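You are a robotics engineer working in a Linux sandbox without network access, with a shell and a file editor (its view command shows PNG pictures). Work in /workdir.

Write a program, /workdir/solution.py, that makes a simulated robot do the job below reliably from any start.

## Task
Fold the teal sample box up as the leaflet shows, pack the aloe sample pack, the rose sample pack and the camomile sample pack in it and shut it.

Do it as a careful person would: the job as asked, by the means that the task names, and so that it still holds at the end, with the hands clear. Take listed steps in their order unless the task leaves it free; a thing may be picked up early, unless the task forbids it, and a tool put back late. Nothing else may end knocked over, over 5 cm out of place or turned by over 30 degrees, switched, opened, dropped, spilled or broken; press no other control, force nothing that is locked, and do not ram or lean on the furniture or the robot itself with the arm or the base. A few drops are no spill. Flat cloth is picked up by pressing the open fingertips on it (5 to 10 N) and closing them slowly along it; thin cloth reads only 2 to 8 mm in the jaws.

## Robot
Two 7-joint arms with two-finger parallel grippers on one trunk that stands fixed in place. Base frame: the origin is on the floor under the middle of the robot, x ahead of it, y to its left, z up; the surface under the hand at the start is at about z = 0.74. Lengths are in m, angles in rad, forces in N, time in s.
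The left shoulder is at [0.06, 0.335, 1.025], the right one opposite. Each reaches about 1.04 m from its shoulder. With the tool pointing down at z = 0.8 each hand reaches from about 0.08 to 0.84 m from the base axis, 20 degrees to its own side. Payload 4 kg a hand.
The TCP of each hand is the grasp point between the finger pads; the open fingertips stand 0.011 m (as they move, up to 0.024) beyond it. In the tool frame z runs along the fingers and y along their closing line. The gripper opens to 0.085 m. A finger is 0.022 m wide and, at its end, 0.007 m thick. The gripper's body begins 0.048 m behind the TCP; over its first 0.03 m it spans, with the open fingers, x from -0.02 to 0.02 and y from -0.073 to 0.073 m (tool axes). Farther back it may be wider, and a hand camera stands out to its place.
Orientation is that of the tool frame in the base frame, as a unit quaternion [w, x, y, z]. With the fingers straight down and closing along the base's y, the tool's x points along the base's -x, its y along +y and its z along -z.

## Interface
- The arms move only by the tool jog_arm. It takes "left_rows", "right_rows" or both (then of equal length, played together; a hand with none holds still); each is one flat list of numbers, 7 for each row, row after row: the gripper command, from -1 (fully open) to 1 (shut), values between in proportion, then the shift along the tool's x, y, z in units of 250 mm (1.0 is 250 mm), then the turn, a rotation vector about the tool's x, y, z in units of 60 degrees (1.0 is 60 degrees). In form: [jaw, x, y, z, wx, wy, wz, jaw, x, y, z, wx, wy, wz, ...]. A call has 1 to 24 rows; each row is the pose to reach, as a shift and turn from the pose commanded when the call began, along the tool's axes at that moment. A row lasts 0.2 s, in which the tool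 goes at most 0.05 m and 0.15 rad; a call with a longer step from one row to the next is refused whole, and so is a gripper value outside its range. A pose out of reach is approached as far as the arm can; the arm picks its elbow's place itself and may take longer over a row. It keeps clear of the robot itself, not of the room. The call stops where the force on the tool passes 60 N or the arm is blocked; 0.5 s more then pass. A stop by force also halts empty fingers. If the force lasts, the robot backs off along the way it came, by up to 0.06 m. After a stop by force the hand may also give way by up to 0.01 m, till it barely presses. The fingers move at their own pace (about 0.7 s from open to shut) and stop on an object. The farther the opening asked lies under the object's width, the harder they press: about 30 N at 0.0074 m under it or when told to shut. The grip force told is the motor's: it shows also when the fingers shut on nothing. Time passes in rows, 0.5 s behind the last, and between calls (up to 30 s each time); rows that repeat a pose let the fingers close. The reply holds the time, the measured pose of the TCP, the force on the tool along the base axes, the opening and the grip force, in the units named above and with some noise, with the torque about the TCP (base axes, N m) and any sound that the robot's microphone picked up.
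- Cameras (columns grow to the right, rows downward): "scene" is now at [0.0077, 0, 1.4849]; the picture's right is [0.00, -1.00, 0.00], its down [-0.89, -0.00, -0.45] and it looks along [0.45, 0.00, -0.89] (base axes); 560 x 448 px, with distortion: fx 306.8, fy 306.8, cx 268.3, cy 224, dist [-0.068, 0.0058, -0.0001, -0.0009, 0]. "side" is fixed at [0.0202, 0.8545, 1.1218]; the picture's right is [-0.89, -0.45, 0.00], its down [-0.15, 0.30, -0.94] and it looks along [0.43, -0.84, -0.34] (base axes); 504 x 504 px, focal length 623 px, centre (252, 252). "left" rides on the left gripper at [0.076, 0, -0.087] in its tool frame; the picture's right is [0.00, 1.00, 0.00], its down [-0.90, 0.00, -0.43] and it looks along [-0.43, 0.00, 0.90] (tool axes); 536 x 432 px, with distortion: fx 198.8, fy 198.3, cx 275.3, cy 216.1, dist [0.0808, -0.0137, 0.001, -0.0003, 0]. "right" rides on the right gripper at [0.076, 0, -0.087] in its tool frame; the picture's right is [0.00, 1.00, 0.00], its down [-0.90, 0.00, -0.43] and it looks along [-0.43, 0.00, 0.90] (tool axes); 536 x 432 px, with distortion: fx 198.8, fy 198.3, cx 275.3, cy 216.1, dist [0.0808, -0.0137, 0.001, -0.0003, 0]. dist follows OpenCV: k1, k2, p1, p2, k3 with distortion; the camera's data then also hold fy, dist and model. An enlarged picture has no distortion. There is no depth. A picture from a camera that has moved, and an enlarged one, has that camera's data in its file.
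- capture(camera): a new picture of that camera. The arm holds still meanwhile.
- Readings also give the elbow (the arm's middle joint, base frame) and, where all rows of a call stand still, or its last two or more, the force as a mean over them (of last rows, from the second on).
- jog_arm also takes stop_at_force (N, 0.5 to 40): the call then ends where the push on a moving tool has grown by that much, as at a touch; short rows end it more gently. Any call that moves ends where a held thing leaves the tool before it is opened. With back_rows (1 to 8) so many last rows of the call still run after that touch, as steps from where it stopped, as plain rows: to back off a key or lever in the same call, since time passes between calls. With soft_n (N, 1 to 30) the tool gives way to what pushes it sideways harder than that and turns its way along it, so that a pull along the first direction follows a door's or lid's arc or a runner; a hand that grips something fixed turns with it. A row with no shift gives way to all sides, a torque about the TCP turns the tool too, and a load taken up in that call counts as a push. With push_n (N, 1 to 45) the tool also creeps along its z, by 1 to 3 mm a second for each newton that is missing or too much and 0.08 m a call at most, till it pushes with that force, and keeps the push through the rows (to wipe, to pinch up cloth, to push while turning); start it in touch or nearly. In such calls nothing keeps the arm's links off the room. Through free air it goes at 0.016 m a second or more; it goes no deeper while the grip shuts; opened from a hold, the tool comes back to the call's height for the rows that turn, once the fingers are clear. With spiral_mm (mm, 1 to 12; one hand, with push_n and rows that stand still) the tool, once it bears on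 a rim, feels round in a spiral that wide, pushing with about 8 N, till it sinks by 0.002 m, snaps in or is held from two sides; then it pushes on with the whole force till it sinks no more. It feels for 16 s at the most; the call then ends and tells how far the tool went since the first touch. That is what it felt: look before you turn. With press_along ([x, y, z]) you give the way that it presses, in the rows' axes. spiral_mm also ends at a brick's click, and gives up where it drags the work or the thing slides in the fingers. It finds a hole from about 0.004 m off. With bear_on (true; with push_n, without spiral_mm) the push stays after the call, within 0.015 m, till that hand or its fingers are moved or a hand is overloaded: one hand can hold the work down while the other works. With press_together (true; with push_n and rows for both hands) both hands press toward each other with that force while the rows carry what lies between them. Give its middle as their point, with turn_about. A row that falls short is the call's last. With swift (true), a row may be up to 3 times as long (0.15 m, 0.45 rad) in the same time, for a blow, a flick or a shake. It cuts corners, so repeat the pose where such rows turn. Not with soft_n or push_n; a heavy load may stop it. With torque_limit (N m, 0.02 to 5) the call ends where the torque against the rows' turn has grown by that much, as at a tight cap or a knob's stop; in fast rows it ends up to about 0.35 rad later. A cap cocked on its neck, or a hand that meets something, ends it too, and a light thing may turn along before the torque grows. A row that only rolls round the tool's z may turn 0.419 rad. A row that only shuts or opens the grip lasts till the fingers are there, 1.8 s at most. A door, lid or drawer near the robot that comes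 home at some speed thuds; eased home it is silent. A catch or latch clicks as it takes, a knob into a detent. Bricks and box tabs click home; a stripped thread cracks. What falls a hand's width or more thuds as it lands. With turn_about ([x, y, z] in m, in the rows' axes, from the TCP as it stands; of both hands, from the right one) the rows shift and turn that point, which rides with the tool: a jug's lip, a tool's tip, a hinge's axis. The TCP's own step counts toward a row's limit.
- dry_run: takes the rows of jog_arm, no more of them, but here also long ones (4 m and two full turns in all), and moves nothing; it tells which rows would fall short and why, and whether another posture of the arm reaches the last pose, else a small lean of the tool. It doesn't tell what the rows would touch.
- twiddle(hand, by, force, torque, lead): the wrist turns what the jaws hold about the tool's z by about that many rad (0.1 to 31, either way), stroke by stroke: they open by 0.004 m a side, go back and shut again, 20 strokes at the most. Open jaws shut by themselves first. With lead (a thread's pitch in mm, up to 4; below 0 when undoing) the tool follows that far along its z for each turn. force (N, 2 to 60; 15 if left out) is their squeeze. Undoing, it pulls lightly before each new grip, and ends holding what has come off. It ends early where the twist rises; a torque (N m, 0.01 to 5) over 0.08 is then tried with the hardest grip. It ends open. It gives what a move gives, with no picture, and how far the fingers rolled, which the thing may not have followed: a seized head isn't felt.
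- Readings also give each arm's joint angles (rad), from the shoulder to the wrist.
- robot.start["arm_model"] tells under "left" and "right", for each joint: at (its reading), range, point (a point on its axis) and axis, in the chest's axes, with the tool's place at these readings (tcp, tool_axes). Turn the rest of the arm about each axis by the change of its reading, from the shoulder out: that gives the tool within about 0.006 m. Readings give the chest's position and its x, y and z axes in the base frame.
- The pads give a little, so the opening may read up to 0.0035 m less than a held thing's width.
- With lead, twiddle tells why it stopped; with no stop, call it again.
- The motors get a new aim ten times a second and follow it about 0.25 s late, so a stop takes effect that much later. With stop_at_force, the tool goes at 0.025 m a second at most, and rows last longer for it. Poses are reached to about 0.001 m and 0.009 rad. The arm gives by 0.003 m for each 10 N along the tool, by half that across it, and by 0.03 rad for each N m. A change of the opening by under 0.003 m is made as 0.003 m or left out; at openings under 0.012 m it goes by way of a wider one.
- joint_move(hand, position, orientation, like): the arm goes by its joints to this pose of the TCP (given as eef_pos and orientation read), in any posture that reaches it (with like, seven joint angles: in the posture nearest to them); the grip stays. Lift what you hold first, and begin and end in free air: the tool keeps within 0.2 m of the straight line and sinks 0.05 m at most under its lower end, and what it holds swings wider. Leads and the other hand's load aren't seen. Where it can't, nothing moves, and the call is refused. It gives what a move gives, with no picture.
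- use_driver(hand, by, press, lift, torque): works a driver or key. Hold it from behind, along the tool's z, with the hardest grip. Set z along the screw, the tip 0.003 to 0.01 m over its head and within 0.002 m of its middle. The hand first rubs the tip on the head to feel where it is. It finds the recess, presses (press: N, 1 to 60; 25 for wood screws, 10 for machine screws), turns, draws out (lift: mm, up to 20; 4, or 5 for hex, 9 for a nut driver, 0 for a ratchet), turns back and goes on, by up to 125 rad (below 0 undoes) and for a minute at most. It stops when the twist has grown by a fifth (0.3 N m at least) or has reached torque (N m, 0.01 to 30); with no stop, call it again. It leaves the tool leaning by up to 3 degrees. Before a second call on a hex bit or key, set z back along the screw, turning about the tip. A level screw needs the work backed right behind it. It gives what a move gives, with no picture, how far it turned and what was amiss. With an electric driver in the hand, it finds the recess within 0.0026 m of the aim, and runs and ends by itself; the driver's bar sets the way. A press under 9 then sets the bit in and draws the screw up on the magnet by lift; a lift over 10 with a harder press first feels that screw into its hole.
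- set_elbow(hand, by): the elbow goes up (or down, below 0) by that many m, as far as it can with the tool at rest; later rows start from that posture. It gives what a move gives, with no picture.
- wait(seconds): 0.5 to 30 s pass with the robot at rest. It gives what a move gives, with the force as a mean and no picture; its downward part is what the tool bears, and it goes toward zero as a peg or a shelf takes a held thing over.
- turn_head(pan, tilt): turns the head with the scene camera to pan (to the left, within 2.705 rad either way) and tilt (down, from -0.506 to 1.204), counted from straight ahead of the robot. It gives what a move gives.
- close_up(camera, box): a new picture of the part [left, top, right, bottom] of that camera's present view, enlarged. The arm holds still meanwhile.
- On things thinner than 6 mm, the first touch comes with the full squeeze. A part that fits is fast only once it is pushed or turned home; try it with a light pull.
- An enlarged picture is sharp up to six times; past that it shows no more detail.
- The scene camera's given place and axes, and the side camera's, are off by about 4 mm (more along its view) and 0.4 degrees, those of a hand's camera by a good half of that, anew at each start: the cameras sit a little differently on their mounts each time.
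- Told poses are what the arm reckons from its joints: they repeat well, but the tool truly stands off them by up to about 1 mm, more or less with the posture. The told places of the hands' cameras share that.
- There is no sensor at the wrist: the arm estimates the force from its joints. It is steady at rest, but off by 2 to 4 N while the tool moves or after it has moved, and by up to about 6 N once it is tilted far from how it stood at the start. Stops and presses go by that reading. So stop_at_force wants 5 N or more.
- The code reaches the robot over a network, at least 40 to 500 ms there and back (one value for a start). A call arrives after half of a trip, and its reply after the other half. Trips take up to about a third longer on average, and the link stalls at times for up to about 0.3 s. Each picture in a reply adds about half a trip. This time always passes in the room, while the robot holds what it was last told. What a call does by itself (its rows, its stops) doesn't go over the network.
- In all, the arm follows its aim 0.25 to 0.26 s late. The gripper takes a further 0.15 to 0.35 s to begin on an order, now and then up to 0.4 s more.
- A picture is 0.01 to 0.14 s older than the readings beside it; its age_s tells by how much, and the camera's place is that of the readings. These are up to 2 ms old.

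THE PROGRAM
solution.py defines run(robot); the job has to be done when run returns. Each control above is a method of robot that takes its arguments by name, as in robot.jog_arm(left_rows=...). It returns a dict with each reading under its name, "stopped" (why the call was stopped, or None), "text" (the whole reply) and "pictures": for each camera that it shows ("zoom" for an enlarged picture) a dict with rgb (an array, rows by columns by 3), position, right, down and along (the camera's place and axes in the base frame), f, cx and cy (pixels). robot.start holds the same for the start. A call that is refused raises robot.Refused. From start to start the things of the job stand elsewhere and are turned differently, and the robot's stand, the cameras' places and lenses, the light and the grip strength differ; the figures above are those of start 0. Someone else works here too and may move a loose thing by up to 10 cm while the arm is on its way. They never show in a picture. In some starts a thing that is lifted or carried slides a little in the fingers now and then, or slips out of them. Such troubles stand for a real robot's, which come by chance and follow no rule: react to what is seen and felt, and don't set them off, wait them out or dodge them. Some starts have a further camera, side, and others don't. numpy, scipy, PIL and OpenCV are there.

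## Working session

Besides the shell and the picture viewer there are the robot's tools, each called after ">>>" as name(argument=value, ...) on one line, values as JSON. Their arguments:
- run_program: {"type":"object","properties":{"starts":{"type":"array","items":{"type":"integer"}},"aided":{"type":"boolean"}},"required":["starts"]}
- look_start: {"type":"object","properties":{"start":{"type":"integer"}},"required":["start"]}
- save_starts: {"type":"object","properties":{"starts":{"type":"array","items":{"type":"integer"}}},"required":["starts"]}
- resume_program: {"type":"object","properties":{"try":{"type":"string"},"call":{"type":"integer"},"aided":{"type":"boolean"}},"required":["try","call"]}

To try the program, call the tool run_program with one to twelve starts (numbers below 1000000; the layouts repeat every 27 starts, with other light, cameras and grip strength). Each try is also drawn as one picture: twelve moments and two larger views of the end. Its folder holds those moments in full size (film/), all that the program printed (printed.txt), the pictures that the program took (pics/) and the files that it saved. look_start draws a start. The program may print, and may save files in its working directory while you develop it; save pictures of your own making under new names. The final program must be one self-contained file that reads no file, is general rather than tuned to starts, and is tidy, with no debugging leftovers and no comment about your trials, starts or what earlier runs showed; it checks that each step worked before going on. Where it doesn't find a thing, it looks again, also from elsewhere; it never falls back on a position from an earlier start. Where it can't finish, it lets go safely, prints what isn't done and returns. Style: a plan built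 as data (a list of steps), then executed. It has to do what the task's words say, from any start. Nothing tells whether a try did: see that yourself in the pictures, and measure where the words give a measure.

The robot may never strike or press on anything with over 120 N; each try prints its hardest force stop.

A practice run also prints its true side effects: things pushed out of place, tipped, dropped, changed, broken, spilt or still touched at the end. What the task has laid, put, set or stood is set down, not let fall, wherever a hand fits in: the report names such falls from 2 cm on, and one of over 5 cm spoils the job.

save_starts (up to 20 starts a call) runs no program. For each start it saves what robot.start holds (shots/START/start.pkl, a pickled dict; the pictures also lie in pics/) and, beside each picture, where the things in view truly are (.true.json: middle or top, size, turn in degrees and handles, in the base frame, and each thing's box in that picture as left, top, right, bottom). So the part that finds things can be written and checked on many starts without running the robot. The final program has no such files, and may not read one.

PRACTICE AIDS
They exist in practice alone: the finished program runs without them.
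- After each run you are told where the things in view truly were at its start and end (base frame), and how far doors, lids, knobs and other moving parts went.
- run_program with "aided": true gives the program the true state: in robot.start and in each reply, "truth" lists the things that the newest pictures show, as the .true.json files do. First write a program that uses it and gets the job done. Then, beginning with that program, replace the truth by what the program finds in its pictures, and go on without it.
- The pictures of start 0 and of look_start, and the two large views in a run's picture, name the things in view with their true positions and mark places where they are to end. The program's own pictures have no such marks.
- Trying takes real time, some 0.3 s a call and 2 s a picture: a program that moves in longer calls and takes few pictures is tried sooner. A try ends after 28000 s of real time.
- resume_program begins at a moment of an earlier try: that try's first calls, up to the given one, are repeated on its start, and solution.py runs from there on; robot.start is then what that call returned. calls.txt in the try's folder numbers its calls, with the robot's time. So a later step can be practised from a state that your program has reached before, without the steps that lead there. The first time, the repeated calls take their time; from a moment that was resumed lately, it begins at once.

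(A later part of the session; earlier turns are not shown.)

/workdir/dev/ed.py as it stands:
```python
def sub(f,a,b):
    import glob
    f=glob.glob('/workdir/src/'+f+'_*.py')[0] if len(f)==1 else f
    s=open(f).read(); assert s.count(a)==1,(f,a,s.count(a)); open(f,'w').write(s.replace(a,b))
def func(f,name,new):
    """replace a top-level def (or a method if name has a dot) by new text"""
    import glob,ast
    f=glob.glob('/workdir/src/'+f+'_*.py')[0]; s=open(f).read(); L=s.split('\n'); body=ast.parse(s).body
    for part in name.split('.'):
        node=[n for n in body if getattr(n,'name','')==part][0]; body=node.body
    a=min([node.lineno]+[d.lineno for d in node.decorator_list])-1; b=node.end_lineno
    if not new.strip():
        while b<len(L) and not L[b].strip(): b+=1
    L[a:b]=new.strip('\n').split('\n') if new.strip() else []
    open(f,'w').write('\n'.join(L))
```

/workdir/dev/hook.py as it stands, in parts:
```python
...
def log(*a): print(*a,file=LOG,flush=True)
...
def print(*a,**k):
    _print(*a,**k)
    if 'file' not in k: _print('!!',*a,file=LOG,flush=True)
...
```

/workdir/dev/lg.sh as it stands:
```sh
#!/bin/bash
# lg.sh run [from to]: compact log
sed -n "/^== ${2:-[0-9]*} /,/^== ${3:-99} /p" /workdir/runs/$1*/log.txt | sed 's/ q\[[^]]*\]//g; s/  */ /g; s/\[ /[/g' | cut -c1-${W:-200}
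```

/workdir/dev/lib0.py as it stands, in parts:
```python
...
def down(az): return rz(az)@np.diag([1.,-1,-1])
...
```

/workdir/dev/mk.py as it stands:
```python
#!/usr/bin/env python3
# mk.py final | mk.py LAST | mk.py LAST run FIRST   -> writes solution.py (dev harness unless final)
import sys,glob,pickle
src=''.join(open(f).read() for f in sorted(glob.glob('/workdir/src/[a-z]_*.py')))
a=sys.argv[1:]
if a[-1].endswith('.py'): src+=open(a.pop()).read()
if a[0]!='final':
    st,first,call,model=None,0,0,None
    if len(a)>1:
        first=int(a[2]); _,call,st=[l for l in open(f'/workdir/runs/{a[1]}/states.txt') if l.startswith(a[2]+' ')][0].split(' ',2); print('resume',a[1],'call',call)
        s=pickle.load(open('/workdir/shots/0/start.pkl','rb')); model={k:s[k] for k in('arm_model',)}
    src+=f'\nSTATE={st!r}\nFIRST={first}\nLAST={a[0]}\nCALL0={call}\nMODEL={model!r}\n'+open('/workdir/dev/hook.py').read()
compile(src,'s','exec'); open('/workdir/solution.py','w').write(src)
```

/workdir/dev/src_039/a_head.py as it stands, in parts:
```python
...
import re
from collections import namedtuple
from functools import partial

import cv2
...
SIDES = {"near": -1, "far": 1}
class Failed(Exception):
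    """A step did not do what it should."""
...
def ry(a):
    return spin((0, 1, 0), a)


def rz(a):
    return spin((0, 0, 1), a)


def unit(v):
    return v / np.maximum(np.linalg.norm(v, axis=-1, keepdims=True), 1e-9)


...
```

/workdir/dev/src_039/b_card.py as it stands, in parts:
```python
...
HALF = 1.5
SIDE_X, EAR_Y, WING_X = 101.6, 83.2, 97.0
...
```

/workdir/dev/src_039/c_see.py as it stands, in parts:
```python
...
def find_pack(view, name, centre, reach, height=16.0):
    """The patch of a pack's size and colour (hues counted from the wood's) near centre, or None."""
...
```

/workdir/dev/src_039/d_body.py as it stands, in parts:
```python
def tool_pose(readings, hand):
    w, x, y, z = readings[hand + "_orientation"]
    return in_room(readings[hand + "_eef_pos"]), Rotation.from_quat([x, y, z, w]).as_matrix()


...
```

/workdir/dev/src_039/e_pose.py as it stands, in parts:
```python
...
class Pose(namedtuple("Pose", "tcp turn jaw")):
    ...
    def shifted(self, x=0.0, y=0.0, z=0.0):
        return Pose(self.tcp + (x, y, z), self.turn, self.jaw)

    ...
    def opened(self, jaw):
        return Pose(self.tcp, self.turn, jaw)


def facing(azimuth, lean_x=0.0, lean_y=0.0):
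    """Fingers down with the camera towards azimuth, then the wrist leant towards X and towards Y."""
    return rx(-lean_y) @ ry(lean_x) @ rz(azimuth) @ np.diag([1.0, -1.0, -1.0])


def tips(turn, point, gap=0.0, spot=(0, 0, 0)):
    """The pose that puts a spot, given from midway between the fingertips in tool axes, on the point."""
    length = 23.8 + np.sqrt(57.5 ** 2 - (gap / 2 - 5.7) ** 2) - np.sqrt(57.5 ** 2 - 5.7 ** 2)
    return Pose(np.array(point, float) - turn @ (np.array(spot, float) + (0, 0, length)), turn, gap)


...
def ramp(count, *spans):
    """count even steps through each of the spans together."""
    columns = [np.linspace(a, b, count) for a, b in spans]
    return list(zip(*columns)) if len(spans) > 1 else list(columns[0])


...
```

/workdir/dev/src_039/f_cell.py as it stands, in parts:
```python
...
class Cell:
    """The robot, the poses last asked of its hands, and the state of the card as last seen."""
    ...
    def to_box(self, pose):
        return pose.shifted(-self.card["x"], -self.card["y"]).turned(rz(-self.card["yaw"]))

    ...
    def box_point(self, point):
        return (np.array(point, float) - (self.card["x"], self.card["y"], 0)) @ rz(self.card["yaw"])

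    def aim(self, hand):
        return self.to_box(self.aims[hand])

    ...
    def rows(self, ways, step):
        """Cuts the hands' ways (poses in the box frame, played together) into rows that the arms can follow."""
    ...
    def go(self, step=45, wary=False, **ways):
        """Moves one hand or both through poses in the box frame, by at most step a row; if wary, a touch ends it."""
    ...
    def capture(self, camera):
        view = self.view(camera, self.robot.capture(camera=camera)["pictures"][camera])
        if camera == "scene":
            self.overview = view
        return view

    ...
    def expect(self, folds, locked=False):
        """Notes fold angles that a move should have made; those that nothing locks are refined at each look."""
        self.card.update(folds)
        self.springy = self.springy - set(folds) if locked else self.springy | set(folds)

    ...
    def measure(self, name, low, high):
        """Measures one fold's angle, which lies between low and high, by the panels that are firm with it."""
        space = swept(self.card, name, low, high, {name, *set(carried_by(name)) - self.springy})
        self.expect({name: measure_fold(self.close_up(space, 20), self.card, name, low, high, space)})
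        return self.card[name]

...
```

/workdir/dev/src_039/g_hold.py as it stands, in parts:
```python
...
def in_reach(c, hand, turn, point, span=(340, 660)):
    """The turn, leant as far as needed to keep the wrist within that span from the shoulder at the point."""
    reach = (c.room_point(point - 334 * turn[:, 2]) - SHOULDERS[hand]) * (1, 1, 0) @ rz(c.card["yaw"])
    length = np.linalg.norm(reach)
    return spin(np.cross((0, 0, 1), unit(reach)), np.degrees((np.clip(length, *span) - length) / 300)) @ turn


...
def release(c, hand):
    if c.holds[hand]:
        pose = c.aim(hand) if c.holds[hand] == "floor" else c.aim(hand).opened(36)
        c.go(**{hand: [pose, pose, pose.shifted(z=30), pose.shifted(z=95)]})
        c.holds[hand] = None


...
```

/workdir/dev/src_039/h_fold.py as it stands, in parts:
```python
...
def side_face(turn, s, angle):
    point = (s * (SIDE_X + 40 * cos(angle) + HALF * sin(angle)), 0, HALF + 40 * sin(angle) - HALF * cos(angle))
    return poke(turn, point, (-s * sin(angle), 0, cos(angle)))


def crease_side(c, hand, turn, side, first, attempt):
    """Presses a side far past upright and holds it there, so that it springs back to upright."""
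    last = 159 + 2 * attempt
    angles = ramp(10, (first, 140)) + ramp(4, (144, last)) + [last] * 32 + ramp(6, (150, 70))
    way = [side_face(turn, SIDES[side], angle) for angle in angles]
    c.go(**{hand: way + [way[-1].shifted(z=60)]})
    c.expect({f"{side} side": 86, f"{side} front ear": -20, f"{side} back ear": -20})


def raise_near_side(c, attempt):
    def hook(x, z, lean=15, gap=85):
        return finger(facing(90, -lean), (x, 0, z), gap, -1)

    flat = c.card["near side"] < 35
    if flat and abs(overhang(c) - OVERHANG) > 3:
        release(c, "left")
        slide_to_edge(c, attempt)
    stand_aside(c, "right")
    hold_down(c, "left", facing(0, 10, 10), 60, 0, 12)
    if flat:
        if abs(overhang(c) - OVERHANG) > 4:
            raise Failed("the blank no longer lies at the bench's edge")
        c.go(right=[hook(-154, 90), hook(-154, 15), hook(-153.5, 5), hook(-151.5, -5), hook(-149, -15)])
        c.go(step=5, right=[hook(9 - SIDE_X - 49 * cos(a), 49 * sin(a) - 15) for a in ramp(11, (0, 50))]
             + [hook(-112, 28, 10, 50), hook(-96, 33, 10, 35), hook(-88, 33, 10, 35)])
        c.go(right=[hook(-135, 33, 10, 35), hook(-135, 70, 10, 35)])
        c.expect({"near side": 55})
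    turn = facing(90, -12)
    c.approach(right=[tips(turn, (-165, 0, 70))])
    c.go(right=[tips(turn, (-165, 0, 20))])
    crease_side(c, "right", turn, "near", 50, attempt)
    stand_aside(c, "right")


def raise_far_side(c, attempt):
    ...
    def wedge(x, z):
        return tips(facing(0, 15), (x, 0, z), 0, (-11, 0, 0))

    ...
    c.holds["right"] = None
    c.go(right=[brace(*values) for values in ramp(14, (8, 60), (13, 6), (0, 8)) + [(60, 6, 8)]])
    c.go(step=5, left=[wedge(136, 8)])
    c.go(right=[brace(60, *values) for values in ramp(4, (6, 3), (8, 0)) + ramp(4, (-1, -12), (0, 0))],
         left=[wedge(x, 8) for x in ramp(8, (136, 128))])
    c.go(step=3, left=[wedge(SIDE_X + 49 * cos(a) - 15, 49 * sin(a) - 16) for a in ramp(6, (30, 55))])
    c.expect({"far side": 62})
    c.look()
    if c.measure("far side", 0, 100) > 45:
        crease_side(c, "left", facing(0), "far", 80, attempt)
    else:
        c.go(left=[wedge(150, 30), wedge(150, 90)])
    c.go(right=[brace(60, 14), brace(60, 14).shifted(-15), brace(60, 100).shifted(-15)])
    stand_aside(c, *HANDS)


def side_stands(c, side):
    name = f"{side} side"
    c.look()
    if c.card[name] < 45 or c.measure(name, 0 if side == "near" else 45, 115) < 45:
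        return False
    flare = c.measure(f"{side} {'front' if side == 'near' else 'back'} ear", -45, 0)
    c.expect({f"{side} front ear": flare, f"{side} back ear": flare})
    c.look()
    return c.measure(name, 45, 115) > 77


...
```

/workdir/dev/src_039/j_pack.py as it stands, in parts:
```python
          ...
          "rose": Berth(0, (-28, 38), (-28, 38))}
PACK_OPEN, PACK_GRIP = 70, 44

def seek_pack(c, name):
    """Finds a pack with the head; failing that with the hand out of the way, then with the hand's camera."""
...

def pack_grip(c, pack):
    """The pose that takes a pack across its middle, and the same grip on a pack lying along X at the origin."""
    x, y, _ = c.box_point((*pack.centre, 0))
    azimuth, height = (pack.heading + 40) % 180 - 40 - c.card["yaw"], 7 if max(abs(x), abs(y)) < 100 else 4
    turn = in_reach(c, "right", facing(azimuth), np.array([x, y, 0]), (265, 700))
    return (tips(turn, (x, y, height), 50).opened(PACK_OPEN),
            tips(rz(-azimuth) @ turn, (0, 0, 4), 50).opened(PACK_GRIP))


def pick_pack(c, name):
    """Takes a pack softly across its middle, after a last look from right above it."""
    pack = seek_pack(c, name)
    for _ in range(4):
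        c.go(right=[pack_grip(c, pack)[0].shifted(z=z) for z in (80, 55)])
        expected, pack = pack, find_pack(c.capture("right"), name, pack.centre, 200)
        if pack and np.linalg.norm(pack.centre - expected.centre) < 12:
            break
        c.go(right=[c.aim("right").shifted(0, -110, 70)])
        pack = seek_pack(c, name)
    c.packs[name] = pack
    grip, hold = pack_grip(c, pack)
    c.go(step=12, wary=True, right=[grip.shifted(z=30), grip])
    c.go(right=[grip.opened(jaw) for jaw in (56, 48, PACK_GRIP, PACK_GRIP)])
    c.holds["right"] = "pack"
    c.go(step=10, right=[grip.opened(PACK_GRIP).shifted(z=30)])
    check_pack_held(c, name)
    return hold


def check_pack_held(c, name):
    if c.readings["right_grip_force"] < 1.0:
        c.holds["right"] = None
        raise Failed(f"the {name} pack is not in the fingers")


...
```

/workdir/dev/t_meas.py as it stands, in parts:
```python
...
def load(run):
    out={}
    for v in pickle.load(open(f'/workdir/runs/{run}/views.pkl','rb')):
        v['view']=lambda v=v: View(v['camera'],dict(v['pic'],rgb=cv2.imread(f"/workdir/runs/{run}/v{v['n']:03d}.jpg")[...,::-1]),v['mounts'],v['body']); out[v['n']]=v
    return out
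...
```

View /workdir/runs/039_start329/film.png

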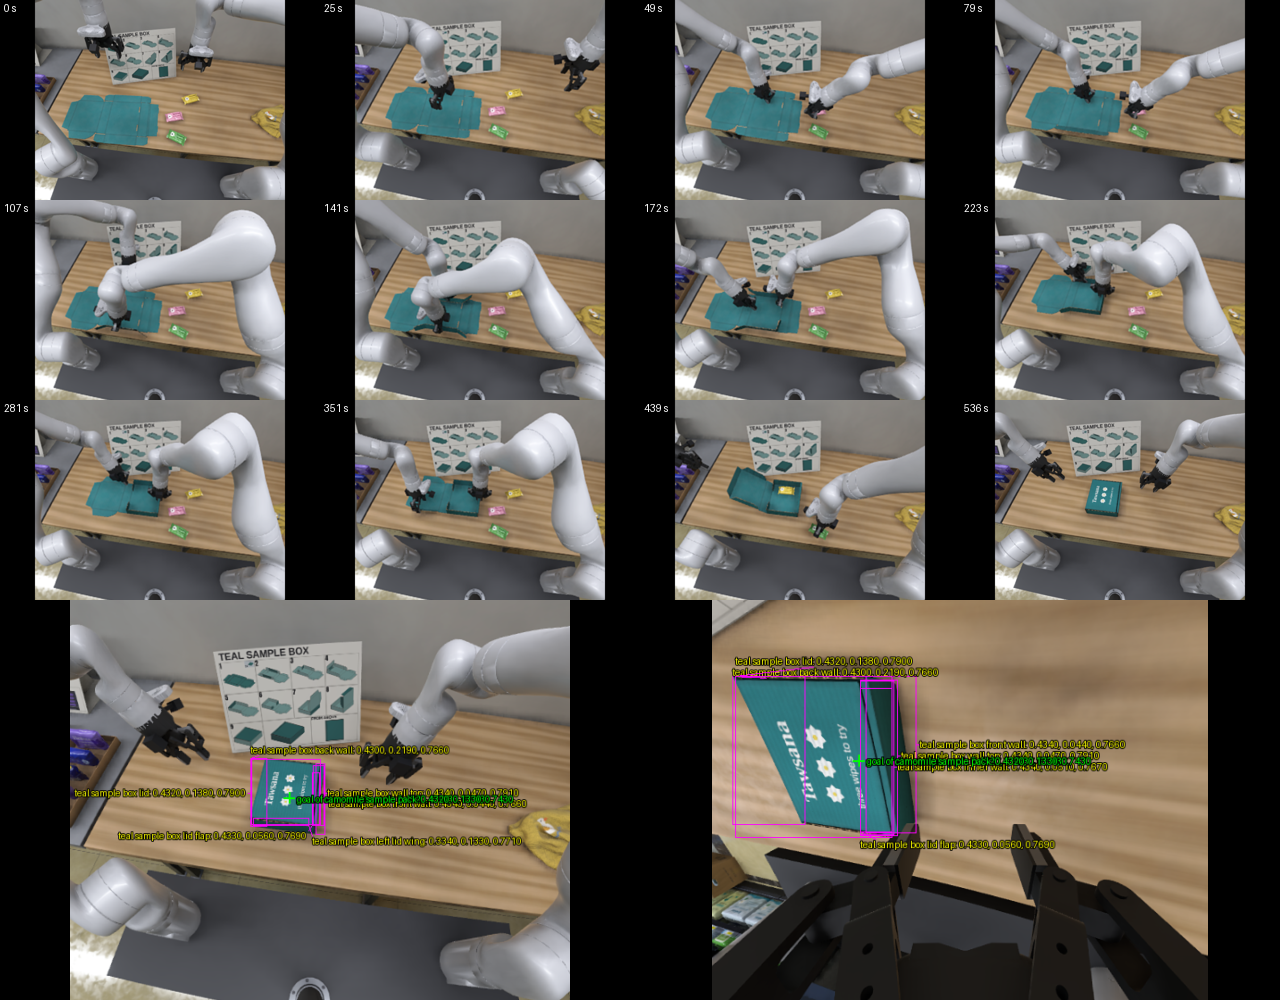

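```bash
cd /workdir && cat > dev/packs.py <<'E'
# packs.py NNN: how far each pack's sightings lie from its first one, before it is picked
import sys,glob,re,numpy as np
for d in sorted(glob.glob(f'/workdir/runs/{sys.argv[1]}_*')):
    S={};st=0;o=''
    for l in open(d+'/log.txt'):
        if l.startswith('=='): st=int(l.split()[1])
        m=re.match(r'   pack (\w+) (\w+) (None|\(array\(\[(.*?)\]\), (\S+),)',l)
        if m: S.setdefault(m[1],[]).append((st,m[2][0],None if m[3]=='None' else np.array(eval(m[4]))))
        m=re.match(r' look#\d+ \[(.*?)\] off (\S+)',l)
        if m and (m[2]=='None' or float(m[2])>9) and (st!=1 or not o): o+=f' [{st}]off{m[2]}'
        elif m and not o: o=' '
    print(d[-9:],' | '.join(n[:3]+' '+' '.join(f"{s}{c}:"+('-' if p is None else f"{np.linalg.norm(p-[q for *_,q in v if q is not None][0]):.0f}") for s,c,p in v[:-1]) for n,v in S.items()),o)
E
python3 dev/packs.py 039; python3 dev/packs.py 037; python3 - <<'E'
import pickle,glob
for d in sorted(glob.glob('/workdir/runs/03[67]_*')):
    V=pickle.load(open(d+'/views.pkl','rb')); w=[v['truth']['wall top']['now'] for v in V if v['truth'].get('wall top',{}).get('now',0)>75]
    print(d[-10:],w[:3],w[len(w)//2],w[-1])
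E
python3 dev/dry.py | cut -c1-130 | head -32
```

```text
_start271 alo 0s:0 9s:0 19s:0 19r:2 | ros 0s:- 9s:0 20s:0 20r:2 | cam 0s:0 9s:25 18s:- 18s:15 18r:12  
_start299 alo 0s:0 9s:0 19s:0 19r:1 | ros 0s:0 9s:0 20s:0 20r:27 20s:87 20r:88 | cam 0s:0 9s:5 18s:6 18r:5  
_start329 alo 0s:0 9s:0 19s:0 19r:4 | ros 0s:0 9s:10 20s:10 20r:12 | cam 0s:0 9s:13 18s:11 18r:12  
_start358 alo 0s:0 9s:0 19s:0 19r:2 | ros 0s:0 9s:1 20s:1 20r:3 | cam 0s:0 9s:2 18s:1 18r:1  
_start387 alo 0s:0 9s:0 19s:0 19r:2 | ros 0s:0 9s:0 20s:0 20r:2 | cam 0s:- 9s:0 18s:1 18r:1  
_start416 alo 0s:0 9s:0 19s:0 19r:1 | ros 0s:0 9s:0 20s:0 20r:2 | cam 0s:0 9s:6 18s:6 18r:7  
_start444 alo 0s:0 9s:0 19s:0 19r:2 | ros 0s:0 9s:0 20s:0 20r:2 | cam 0s:- 9s:0 18s:0 18r:2  
_start472 alo 0s:0 9s:0 19s:0 19r:3 | ros 0s:0 9s:10 20s:10 20r:13 | cam 0s:0 9s:1 18s:1 18r:3  
start1009 alo 0s:0 9s:0 19s:0 19r:1 | ros 0s:0 9s:0 20s:0 20r:1 | cam 0s:- 9s:0 18s:1 18r:18 18s:99 18r:100   [21]off16.2
_start108 alo 0s:0 9s:0 19s:0 19r:2 | ros 0s:0 9s:0 20s:0 20r:1 | cam 0s:- 9s:0 18s:1 18r:1  
_start112 alo 0s:0 9s:0 19s:1 19r:3 | ros 0s:0 9s:0 20s:0 20r:2 | cam 0s:- 9s:0 18s:1 18r:1  
_start133 alo 0s:- 9s:0 19s:0 19r:1 | ros 0s:0 9s:0 20s:0 20r:1 | cam 0s:- 9s:0 18s:0 18r:60 18s:90 18r:90   [21]off15.4
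start2047 alo 0s:0 9s:0 19s:0 19r:3 | ros 0s:0 9s:0 20s:0 20r:4 | cam 0s:- 9s:- 18s:0 18r:11   [21]off18.1
tart30011 alo 0s:0 9s:0 19s:0 19r:4 | ros 0s:0 9s:0 20s:0 20r:4 | cam 0s:0 9s:- 18s:0 18r:3   [3]off10.2 [21]off18.2
36_start14 [83.3, 83.3, 83.7] 83.9 84.7
36_start24 [87.9, 87.9, 88.1] 87.5 87.5
036_start3 [85.9, 85.9, 85.9] 86.2 87.3
036_start6 [85.1, 85.1, 85.5] 85.3 86.0
036_start8 [86.5, 86.5, 86.7] 86.8 88.9
_start1009 [86.2, 86.2, 86.4] 86.1 88.1
7_start108 [88.5, 88.5, 88.8] 88.7 88.5
7_start112 [85.7, 85.7, 85.9] 85.9 85.8
7_start133 [88.0, 88.0, 88.3] 87.5 89.1
_start2047 [86.7, 86.7, 87.0] 86.8 87.4
start30011 [85.8, 85.8, 85.8] 86.0 87.3
 1 slide the blank to the ben L 342@9  660@20 R 330@24 664@3  Rwx 307@24 Lwx 347@5  sep 300@25 Lwy 692@3  Lwz 452@8  y 238@14 t  3
 2 fold the near side up      L 360@8  576@20 R 293@24 628@14 Rwx 100@24 Lwx 355@5  sep 164@7  Lwy 540@5  Lwz   -    y 238@14 t  3
 3 fold the far side up       L 343@25 717@20 R 293@24 655@14 Rwx 215@24 Lwx 354@5  sep 140@10 Lwy 569@14 Lwz   -    y 238@14 t  4
 4 fold the near front ear in L 314@0  475@7  R 291@24 546@14 Rwx 185@24 Lwx 361@5  sep 195@0  Lwy 526@14 Lwz   -    y 238@14 t  1
 5 fold the far front ear in  L 314@0  462@20 R 293@24 676@14 Rwx 305@24 Lwx 374@5  sep 182@26 Lwy 439@14 Lwz   -    y 238@14 t  1
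 6 fold the front wall up     L 314@0  532@20 R 293@24 651@9  Rwx 305@24 Lwx 374@5  sep 176@4  Lwy 475@9  Lwz   -    y 241@9  t  3
 7 roll the inner wall over t L 468@1  525@20 R 359@24 628@9  Rwx 418@24 Lwx 527@1  sep 190@4  Lwy 446@9  Lwz   -    y 241@9  t  1
 8 click the tabs home        L 400@21 537@20 R 496@21 649@9  Rwx 374@1  Lwx 426@1  sep 185@1  Lwy 505@9  Lwz   -    y 241@9  t  3
 9 make room for the lid      L 400@21 454@7  R 521@21 631@9  Rwx 399@1  Lwx 426@1  sep 265@16 Lwy 505@9  Lwz   -    y 195@3  t  1
10 fold the near back ear in  L 268@3  476@20 R 524@1  584@3  Rwx 424@1  Lwx 314@3  sep 174@1  Lwy 526@3  Lwz   -    y 195@3  t  1
11 fold the far back ear in   L 423@1  580@20 R 524@1  584@3  Rwx 424@1  Lwx 446@1  sep 179@19 Lwy 526@3  Lwz   -    y 195@3  t  1
12 fold the back wall up      L 443@1  618@3  R 419@1  584@3  Rwx 423@24 Lwx 425@1  sep 120@10 Lwy 817@3  Lwz 320@0  y 195@3  t  2
13 turn the far wing up       L 508@25 659@3  R 524@1  584@3  Rwx 424@1  Lwx 431@25 sep 383@10 Lwy 764@3  Lwz 302@0  y 195@3  t  1
14 turn the near wing up      L 370@25 615@3  R 524@1  584@3  Rwx 424@1  Lwx 300@25 sep 383@1  Lwy 764@3  Lwz 302@0  y 195@3  t  1
15 crease the near wing       L 354@1  529@20 R 524@1  584@3  Rwx 424@1  Lwx 319@25 sep 283@4  Lwy 719@3  Lwz 409@0  y 195@3  t  1
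16 crease the far wing        L 261@1  459@20 R 524@1  584@3  Rwx 424@1  Lwx 320@1  sep 318@5  Lwy 430@3  Lwz   -    y 195@3  t  1
17 fold the lid's flap        L 394@3  621@3  R 422@1  584@3  Rwx 423@1  Lwx 425@1  sep 120@17 Lwy 822@3  Lwz 319@0  y 195@3  t  2
18 pack the camomile sample p L 563@25 621@3  R 464@25 708@20 Rwx 398@1  Lwx 425@25 sep 432@12 Lwy 811@3  Lwz 435@0  y 195@3  t  2
19 pack the aloe sample pack  L 563@25 621@3  R 270@25 686@3  Rwx 265@5  Lwx 425@25 sep 381@2  Lwy 811@3  Lwz 435@0  y 195@3  t  2
20 pack the rose sample pack  L 563@25 621@3  R 347@17 687@3  Rwx 380@5  Lwx 425@25 sep 395@0  Lwy 811@3  Lwz 435@0  y 195@3  t  2
21 shut the lid               L 368@1  627@3  R 264@24 648@3  Rwx 298@24 Lwx 425@25 sep 162@17 Lwy 840@3  Lwz 213@0  y 195@3  t  5
```

```bash
cd /workdir; python3 dev/packs.py 036 | cut -c1-170; grep -h "pack cam" runs/039_start271/log.txt runs/037_start2047/log.txt | cut -c1-130; grep -h "pack rose" runs/039_start329/log.txt runs/039_start472/log.txt| cut -c1-100; dev/lg.sh 039_start299 20 21 | sed 's/ l \[.*| r/ r/' | cut -c1-120
```

```text
6_start14 alo 0s:0 9s:0 19s:0 19r:2 | ros 0s:0 9s:0 20s:0 20r:3 | cam 0s:0 9s:- 18s:0 18r:2   [3]off9.4
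6_start24 alo 0s:0 9s:0 19s:0 19r:2 | ros 0s:0 9s:13 20s:14 20r:12 | cam 0s:- 9s:0 18s:0 18r:2  
36_start3 alo 0s:- 9s:0 19s:0 19r:2 | ros 0s:0 9s:0 20s:0 20r:2 | cam 0s:0 9s:- 18s:0 18r:2  
36_start6 alo 0s:0 9s:0 19s:0 19r:2 | ros 0s:0 9s:0 20s:0 20r:1 | cam 0s:0 9s:1 18s:0 18r:2  
36_start8 alo 0s:- 9s:0 19s:0 19r:2 | ros 0s:0 9s:0 20s:0 20r:2 | cam 0s:0 9s:4 18s:5 18r:8  
   pack camomile scene (array([632.6,   8.5]), 80, array([58., 69.])) true None None
   pack camomile scene (array([627. , -15.9]), 78, array([56.9, 76.8])) true None None
   pack camomile scene None true None None
   pack camomile scene (array([629.4,  -5.8]), 79, array([59.8, 98.5])) true None None
   pack camomile right (array([628.5,  -3.2]), 78, array([ 51.9, 100.8])) true None None
   pack camomile scene (array([493.7, 120.7]), 96, array([97.1, 56.8])) true None None
   pack camomile scene None true [0.626, -0.06, 0.752] -82.0
   pack camomile scene None true [0.626, -0.06, 0.752] -82.0
   pack camomile scene (array([615.9, -61.6]), 98, array([97. , 36.1])) true [0.626, -0.06, 0.752] -82.0
   pack camomile right (array([626.4, -59. ]), 98, array([100.7,  51.9])) true [0.626, -0.06, 0.752] -82.0
   pack camomile scene (array([486. , 122.3]), 94, array([97.6, 56.3])) true [0.486, 0.122, 0.754] None
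   pack rose scene (array([380.3, -68.3]), 106, array([76.5, 54.7])) true None None
   pack rose scene (array([377.6, -58.5]), 105, array([97.9, 55.2])) true None None
   pack rose scene (array([377.5, -58.6]), 105, array([97.3, 54.5])) true None None
   pack rose right (array([377.8, -56.3]), 106, array([97. , 52.1])) true None None
   pack rose scene (array([398.2, 169.1]), 2, array([ 50.7, 102.2])) true None None
   pack rose scene (array([ 452. , -112.6]), 82, array([55.3, 77.9])) true None None
   pack rose scene (array([ 453.6, -102.4]), 82, array([55.2, 97.6])) true None None
   pack rose scene (array([ 453.6, -102.4]), 81, array([55.1, 97.5])) true None None
   pack rose right (array([454.1, -99.9]), 81, array([51.1, 95.9])) true None None
   pack rose scene (array([403.2, 161.1]), 180, array([102.,  52.])) true None None
== 20 pack the rose sample pack call 202 t 401
 pack rose scene (array([513.5, -187.8]), 81, array([56.4, 97. ])) true None None
 go#204 t404 r [63.9 -311.8 79.6] F[0 -1 0] g70.0/0
 pack rose right (array([498. , -166.1]), 82, array([51.6, 96.3])) true None None
 go#206 t406 r [63. -421.8 149.8] F[0 -1 1] g70.0/0
 pack rose scene (array([458.9, -119.5]), 82, array([55.2, 98. ])) true None None
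 go#208 t408 r [11. -241.8 79.8] F[0 1 2] g70.0/0
 pack rose right (array([460.2, -117.9]), 83, array([52.1, 96.1])) true None None
 go#210 t411 r [12. -240.3 24.5] F[-1 0 2] g70.0/0
 go#211 t413 r [12.1 -240.4 24.7] F[-1 0 3] g45.5/3
 go#212 t414 r [12. -240.7 54.7] F[1 -1 1] g45.5/3
 look#213 [440.7 122.2 1.6] off 0.1 [0.95] 
 go#214 t418 r [-28.1 37.6 96.2] F[-1 1 0] g45.1/3
 go#215 t422 r [-28.2 37.9 93.2] F[0 -1 0] g60.5/0
 go#216 t424 r [-0.4 -220.4 149.3] F[-1 1 0] g60.5/0
 look#217 [440.7 122.2 1.6] off 0.1 [0.95] 
 pack rose scene (array([409.7, 159.2]), 180, array([102., 50.])) true None None
== 21 shut the lid call 218 t 424
```

```bash
cd /workdir && cat > /tmp/e.py <<'E'
import sys; sys.path.insert(0,'/workdir/dev')
from ed import *
sub('a','from collections import namedtuple\n','from collections import namedtuple\nfrom contextlib import suppress\n')
func('h','crease_side','''
def crease_side(c, hand, turn, lean, side, first, last):
    """Presses a side far past upright and holds it there, so that it springs back to upright."""
    s, angles = SIDES[side], ramp(10, (first, 140)) + ramp(4, (144, last)) + [last] * 32 + ramp(6, (150, 70))
    way = [side_face(ry(s * np.interp(angle, (70, 130), (0, lean))) @ turn, s, angle) for angle in angles]
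    c.go(**{hand: way + [way[-1].shifted(z=60)]})
    c.expect({f"{side} side": 82, f"{side} front ear": -25, f"{side} back ear": -25})
''')
sub('h','''    turn = facing(90, -12)
''','''    turn = facing(90)
''')
sub('h','crease_side(c, "right", turn, "near", 50, attempt)','crease_side(c, "right", turn, 12, "near", 50, 159 + 2 * attempt)')
sub('h','''    release(c, "left")
    c.go(left=[wedge(156, 80)])''','''    creased = c.card["far side"] > 65
    release(c, "left")
    c.go(left=[wedge(156, 80)])''')
sub('h','''    if c.measure("far side", 0, 100) > 45:
        crease_side(c, "left", facing(0), "far", 80, attempt)''','''    if creased or c.measure("far side", 0, 100) > 45:
        crease_side(c, "left", facing(0), 0, "far", 80, 160 + 2 * attempt)''')
sub('h','return c.measure(name, 45, 115) > 77','return c.measure(name, 45, 115) > (77 if side == "near" else 74)')
sub('j','PACK_OPEN, PACK_GRIP = 70, 44','PACK_GRIP, PACK_FREE = 44, 60')
func('j','pack_grip','''
def pack_grip(c, pack):
    """The pose that takes a pack across its middle, and the same grip on a pack lying along X at the origin."""
    x, y, _ = c.box_point((*pack.centre, 0))
    azimuth = (pack.heading + 40) % 180 - 40 - c.card["yaw"]
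    height, jaw = (7, PACK_FREE) if max(abs(x), abs(y)) < 100 else (4, PACK_FREE + 10)
    turn = in_reach(c, "right", facing(azimuth), np.array([x, y, 0]), (265, 700))
    return tips(turn, (x, y, height), 50).opened(jaw), tips(rz(-azimuth) @ turn, (0, 0, 4), 50).opened(PACK_GRIP)


def way_off_wall(c, pack):
    """The shift that would make room for the fingers between a pack and the box's walls; none if there is room."""
    place, walls = c.box_point((*pack.centre, 0))[:2], np.array([SIDE_X, EAR_Y + HALF])
    span, beyond = abs(rz(pack.heading - c.card["yaw"])[:2, :2]) @ (11, 43), abs(place) - walls
    if (beyond < 0).all():
        return -np.sign(place) * np.where(beyond + span > 0, beyond + span + 12, 0)
    if (beyond > span + 14).any():
        return np.zeros(2)
    return np.sign(place) * np.where(beyond > 0, span - beyond + 35, 0)


def draw_off_wall(c, pack):
    """Draws a pack along under the shut fingertips."""
    grip, shift = pack_grip(c, pack)[0], way_off_wall(c, pack)
    top = tips(grip.turn, grip.tcp - (0, 0, 8))
    c.go(right=[top.shifted(z=55)] * 3)
    with suppress(Failed):
        c.go(step=12, wary=True, right=[top])
    end = c.aim("right").shifted(*shift)
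    c.go(step=6, right=[end, end.shifted(z=12)])
    c.go(right=[end.shifted(z=70)])
''')
func('j','pick_pack','''
def hover_over_pack(c, name):
    """Brings the hand right above a pack, till two looks in a row agree and the fingers have room beside it."""
    pack = seek_pack(c, name)
    for _ in range(8):
        c.go(right=[pack_grip(c, pack)[0].shifted(z=z) for z in (85, 65)])
        expected, pack = pack, find_pack(c.capture("right"), name, pack.centre, 200)
        if not pack:
            c.go(right=[c.aim("right").shifted(0, -110, 70)])
            pack = seek_pack(c, name)
        elif np.linalg.norm(pack.centre - expected.centre) < 5:
            c.packs[name] = pack
            if not way_off_wall(c, pack).any():
                return pack
            draw_off_wall(c, pack)
    raise Failed(f"the {name} pack does not lie still where the fingers can take it")


def pick_pack(c, name):
    """Takes a pack softly across its middle and lifts it clear of the others."""
    grip, hold = pack_grip(c, hover_over_pack(c, name))
    c.go(step=12, wary=True, right=[grip])
    c.go(right=[grip.opened(jaw) for jaw in (56, 48, PACK_GRIP, PACK_GRIP)])
    c.holds["right"] = "pack"
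    c.go(step=10, right=[grip.opened(PACK_GRIP).shifted(z=30)])
    if np.linalg.norm(offset_in_hand(c, name)) > 25:
        raise Failed(f"the {name} pack is held too near its end")
    return hold
''')
func('j','check_pack_held','''
def offset_in_hand(c, name):
    """How far the held pack's middle is from the grasp point, judged by its end under the hand's camera."""
    if c.readings["right_grip_force"] < 1.0:
        c.holds["right"] = None
        raise Failed(f"the {name} pack is not in the fingers")
    tcp, turn = tool_pose(c.readings, "right")
    pack = find_pack(c.capture("right"), name, tcp, 130, tcp[2] - 8)
    if not pack:
        raise Failed(f"the {name} pack is not to be seen in the fingers")
    return (((pack.outline - tcp[:2]) @ unit(turn[:2, 0])).max() - 50) * unit(c.aim("right").turn[:2, 0])
''')
sub('j','''    check_pack_held(c, name)
    c.go(step=12, right=[down, down.opened(60), down.opened(60), down.opened(60).shifted(z=65)])''','''    down = down.shifted(*-offset_in_hand(c, name))
    free = down.opened(PACK_FREE)
    c.go(step=12, right=[down.shifted(z=58), down, free, free, free.shifted(z=65)])''')
E
python3 /tmp/e.py && cat > dev/x_drop.py <<'E'

# experiment: open the jaws during the carry where the hand's Y passes these values
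DROPS={'camomile':[-75],'aloe':[-118,-50],'rose':[-95,36]}
_stow,_go0,NOW=stow_pack,Cell.go,[None]
def stow2(c,attempt,name):
    NOW[0]=name; _stow(c,attempt,name)
def go0(c,step=45,wary=False,**w):
    if step==35 and c.holds['right']=='pack' and DROPS[NOW[0]]:
        Y=DROPS[NOW[0]].pop(0); R=[c.to_box(r['right']) for r in c.rows(w,3)]; p=min(R,key=lambda p:abs(p.tcp[1]-Y))
        print('DROP',NOW[0],p.tcp); _go0(c,35,right=[w['right'][0],p,p.opened(62),p.opened(62),p.opened(62),p]); return _go0(c,35,right=w['right'][1:])
    return _go0(c,step,wary,**w)
Cell.go=go0
PLAN=[s._replace(act=stow2) if s.act is _stow else s for s in PLAN]
E
python3 dev/mk.py None 039_start299 18 dev/x_drop.py
```

```text
resume 039_start299 call 173
```

>>> resume_program(try="039_start299", call=173, aided=true)

```text
start 299: the program ran to its end; ended at 525 s after 103 calls; force stops 0; side effects: none; picture: runs/040_start299/film.png
truly, at the start (base frame, m): teal sample box middle [0.5, 0.101, 0.741], turned 12.0 degrees; aloe sample pack middle [0.41, -0.193, 0.752], turned -70.0 degrees; teal sample box inside top [0.5, 0.103, 0.743], turned 12.0 degrees; rose sample pack middle [0.515, -0.187, 0.752], turned -98.0 degrees; camomile sample pack middle [0.652, -0.139, 0.752], turned -62.0 degrees; teal sample box back wall middle [0.477, 0.21, 0.741], turned to -0.0 degrees (shut 90.0, open 0.0); teal sample box right side middle [0.623, 0.128, 0.741], turned to 0.0 degrees (shut 90.0, open 0.0); teal sample box right back ear middle [0.6, 0.236, 0.741], turned to 0.0 degrees (shut 90.0, open 0.0); teal sample box left side middle [0.377, 0.075, 0.741], turned to 0.0 degrees (shut 90.0, open 0.0); teal sample box front wall middle [0.523, -0.008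, 0.741], turned to -0.0 degrees (shut 90.0, open 0.0); teal sample box left back ear middle [0.354, 0.183, 0.741], turned to 0.0 degrees (shut 90.0, open 0.0); teal sample box lid middle [0.454, 0.314, 0.741], turned to 0.0 degrees (shut 90.0, open 0.0); teal sample box right lid wing middle [0.567, 0.341, 0.741], turned to 0.0 degrees (shut 90.0, open 0.0); teal sample box right front ear middle [0.647, 0.018, 0.741], turned to -0.0 degrees (shut 90.0, open 0.0); teal sample box wall top middle [0.529, -0.035, 0.741], turned to -0.0 degrees (shut 90.0, open 0.0); teal sample box inner wall middle [0.535, -0.062, 0.741], turned to -0.0 degrees (shut 90.0, open 0.0)
truly, at the end (base frame, m): teal sample box middle [0.442, 0.133, 0.741], turned 1.0 degrees; aloe sample pack middle [0.409, 0.087, 0.754]; teal sample box inside top [0.442, 0.135, 0.743], turned 1.0 degrees; rose sample pack middle [0.515, -0.187, 0.752], turned -98.0 degrees; camomile sample pack middle [0.5, 0.127, 0.754]; teal sample box lid flap middle [0.438, 0.401, 0.876], turned to 48.5 degrees (shut 90.0, open 0.0); teal sample box lid middle [0.439, 0.33, 0.813], turned to -1.0 degrees (shut 90.0, open 0.0); teal sample box left lid wing middle [0.343, 0.321, 0.83], turned to 93.2 degrees (shut 90.0, open 0.0); teal sample box right lid wing middle [0.536, 0.324, 0.83], turned to 89.7 degrees (shut 90.0, open 0.0); teal sample box wall top middle [0.443, 0.05, 0.791], turned to 87.4 degrees (shut 90.0, open 0.0); teal sample box front wall middle [0.443, 0.047, 0.766], turned to 89.4 degrees (shut 90.0, open 0.0); teal sample box inner wall middle [0.443, 0.054, 0.767], turned to 91.8 degrees (shut 90.0, open 0.0); teal sample box left front ear middle [0.371, 0.049, 0.766], turned to 89.6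 degrees (shut 90.0, open 0.0); teal sample box right front ear middle [0.515, 0.051, 0.766], turned to 89.6 degrees (shut 90.0, open 0.0); teal sample box back wall middle [0.44, 0.241, 0.755], turned to 33.6 degrees (shut 90.0, open 0.0); teal sample box left back ear middle [0.366, 0.214, 0.766], turned to 93.4 degrees (shut 90.0, open 0.0)
truly, parts that move: teal sample box back wall turns from 90 (shut) to 0 (open) degrees: -0 at the start, -0 to 34.9 on the way, 33.6 at the end; teal sample box right side turns from 90 (shut) to 0 (open) degrees: 0 at the start, 0 to 149.8 on the way, 90 at the end; teal sample box right back ear turns from 90 (shut) to 0 (open) degrees: 0 at the start, -42.4 to 151.6 on the way, 93.1 at the end; teal sample box left side turns from 90 (shut) to 0 (open) degrees: 0 at the start, 0 to 150.8 on the way, 89.9 at the end; teal sample box front wall turns from 90 (shut) to 0 (open) degrees: -0 at the start, -0 to 90.5 on the way, 89.4 at the end; teal sample box left back ear turns from 90 (shut) to 0 (open) degrees: 0 at the start, -43.5 to 152.5 on the way, 93.4 at the end; teal sample box lid turns from 90 (shut) to 0 (open) degrees: 0 at the start, -2.3 to 14.1 on the way, -1 at the end; teal sample box right lid wing turns from 90 (shut) to 0 (open) degrees: 0 at the start, 0 to 157.7 on the way, 89.7 at the end
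DROP camomile [ 75.  -74.6  96.7]
Could not pack the camomile sample pack: the camomile pack is not in the fingers
DROP aloe [ -60.6 -118.5   96.7]
Could not pack the aloe sample pack: the aloe pack is not in the fingers
DROP aloe [-37.7 -49.6  96.7]
Could not pack the aloe sample pack: the aloe pack is not in the fingers
Could not pack the aloe sample pack: stopped in row 4 (right hand): the force on the tool changed by as much as was asked; the commanded pose now lies on the row's line, as far along as the tool got
Could not pack the aloe sample pack: stopped in row 4 (right hand): the force on the tool changed by as much as was asked; the commanded pose now lies on the row's line, as far along as the tool got
NOT DONE 19 pack the aloe sample pack
```

```bash
cd /workdir; dev/lg.sh 040_start299 | sed 's/ l \[.*| r/ r/; s/array//g' | grep -v "^!!\|>>" | cut -c1-105 | awk '/pack|look|^==/ || NR>55'; ls runs/040_start299/v*.jpg | tail -14 | tr '\n' ' '
```

```text
== 18 pack the camomile sample pack call 175 t 353
 pack camomile scene (([651.2, -138.9]), 120, ([105.8, 56.8])) true [0.652, -0.139, 0.752] -62.0
 pack camomile right (([651.8, -137.8]), 118, ([100.3, 51.6])) true [0.652, -0.139, 0.752] -62.0
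 pack camomile right (([651.7, -134.7]), 119, ([95.5, 49.8])) true [0.653, -0.139, 0.78] None
 look#184 [440.9 122.4 1.6] off 1.6 [0.96] err [0.9 -1.6] 0.6 flap 46/48, near wing 91/93, far wing 90/90
 pack camomile scene None true [0.463, 0.133, 0.754] None
 pack camomile scene (([464.7, 132.9]), 154, ([101.4, 53.3])) true [0.463, 0.133, 0.754] None
 pack camomile right (([462.1, 132.7]), 153, ([97.5, 52.8])) true [0.463, 0.133, 0.754] None
 pack camomile right (([465.1, 131.1]), 154, ([94.4, 49.2])) true [0.464, 0.133, 0.783] None
 look#200 [441.8 122.8 1.8] off 1.5 [0.96] err [0.8 -1.2] -0.2 far back ear 93/93, back wall 32/34, near 
 pack camomile right (([469. , 127.3]), 96, ([93.5, 49.4])) true [0.468, 0.124, 0.822] None
 look#207 [441.6 122.7 1.9] off 0.3 [0.95] err [0.6 -1.3] -0.1 flap 46/48, near wing 91/93, far wing 90/9
 pack camomile scene (([499.9, 120.4]), 88, ([54.6, 99.3])) true [0.5, 0.12, 0.754] None
== 19 pack the aloe sample pack call 208 t 409
 pack aloe scene (([408.4, -192.8]), 109, ([95.3, 53.1])) true [0.41, -0.193, 0.752] -70.0
 pack aloe right (([405.9, -187. ]), 110, ([95.6, 51. ])) true [0.405, -0.186, 0.752] -70.0
 pack aloe right (([354.5, -123.3]), 110, ([97.7, 52. ])) true [0.356, -0.125, 0.752] -71.0
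 pack aloe right (([355.2, -123.3]), 109, ([95.2, 51.6])) true [0.356, -0.125, 0.752] -71.0
 pack aloe right (([354.9, -120.4]), 109, ([90.7, 48.2])) true [0.357, -0.125, 0.78] None
 look#220 [441.6 122.6 2. ] off 0.3 [0.96] err [0.6 -1.4] -0.0 flap 46/48, near wing 91/93, far wing 89/9
 pack aloe scene (([386.2, -12.7]), 31, ([52.4, 102.2])) true [0.388, -0.013, 0.751] None
 pack aloe right (([388.8, -12.8]), 30, ([51.5, 95.9])) true [0.388, -0.013, 0.751] None
 pack aloe right (([389.6, -36.6]), 29, ([51.7, 95.4])) true [0.388, -0.036, 0.751] None
 go#236 t449 r [-57.9 -157.2 90.5] F[1 0 1] g70.4/0
 pack aloe right (([389.1, -36.5]), 28, ([51.3, 96. ])) true [0.388, -0.036, 0.751] None
 go#238 t453 r [-58.2 -157. 24.2] F[0 2 1] g70.4/0
 go#239 t455 r [-58.3 -156.7 25.1] F[-1 1 1] g45.1/3
 go#240 t456 r [-58.5 -157.2 55. ] F[1 1 -1] g45.1/3
 pack aloe right (([391.3, -35.5]), 28, ([49.2, 92.8])) true [0.388, -0.037, 0.779] None
 look#242 [442. 123.2 2.1] off 1.0 [0.94] err [1. -0.8] 0.1 flap 46/48, near back ear 92/94, near wing 91
 go#244 t461 r [-28. 1.1 96.7] F[1 1 2] g44.0/0
 go#245 t463 r [-27.5 -0.1 97.3] F[1 1 1] g44.0/0
 go#246 t466 r [-28.1 0.2 200.7] F[-1 1 0] g62.0/0
 pack aloe scene (([409.6, 78.8]), 179, ([102. , 50.5])) true [0.41, 0.078, 0.754] None
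 go#250 t476 r [-34. -42.5 92.8] F[1 0 0] g59.2/0
 pack aloe right (([408.9, 77.9]), 178, ([98. , 51.7])) true [0.41, 0.078, 0.754] None
 go#252 t478 r [-34.4 -43.8 98.6] F[0 -1 1] g0.0/20
 go#253 t481 r [-34.2 -43.8 45.6] F[1 0 5] g0.0/16
 go#254 t483 r [-34.7 -28.3 56. ] F[-1 0 0] g0.0/20
 go#255 t484 r [-34.8 -29.4 113.6] F[0 1 0] g0.0/20
 go#256 t485 r [-34.8 -43.6 92.6] F[0 -1 2] g60.1/0
 pack aloe right (([408.4, 87.8]), 177, ([98. , 51.3])) true [0.409, 0.088, 0.754] None
 go#258 t486 r [-35.1 -34.1 93.1] F[0 0 0] g60.1/0
 pack aloe right (([408.4, 87.8]), 178, ([99.2, 51.6])) true [0.409, 0.088, 0.754] None
 go#260 t488 r [-34.8 -33.4 70.5] F[0 0 4] g60.5/0
 go#261 t490 r [-34.8 -33.3 70.6] F[0 0 4] g60.5/1
 go#262 t492 r [-34.2 -33.9 199.8] F[-1 -1 1] g78.3/0
 pack aloe scene (([409.3, 88.3]), 178, ([103.4, 50.2])) true [0.409, 0.088, 0.754] None
 go#266 t503 r [-34.4 -33.1 93. ] F[1 0 0] g60.5/0
 pack aloe right (([408.7, 87.4]), 177, ([97.7, 51.7])) true [0.409, 0.088, 0.754] None
 go#268 t506 r [-34.2 -33. 70.2] F[1 0 3] g60.5/1
 go#269 t507 r [-34.2 -33.1 70.3] F[1 0 3] g60.5/0
 go#270 t510 r [-33.7 -34.4 199.9] F[0 0 0] g78.3/0
 go#273 t520 r [-22. -272. 269.8] F[1 2 1] g78.3/0
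 go#274 t522 r [-22.2 -272.3 340.1] F[0 0 1] g85.1/0
runs/040_start299/v219.jpg runs/040_start299/v220.jpg runs/040_start299/v227.jpg runs/040_start299/v229.jpg runs/040_start299/v235.jpg runs/040_start299/v237.jpg runs/040_start299/v241.jpg runs/040_start299/v242.jpg runs/040_start299/v249.jpg runs/040_start299/v251.jpg runs/040_start299/v257.jpg runs/040_start299/v259.jpg runs/040_start299/v265.jpg runs/040_start299/v267.jpg 
```

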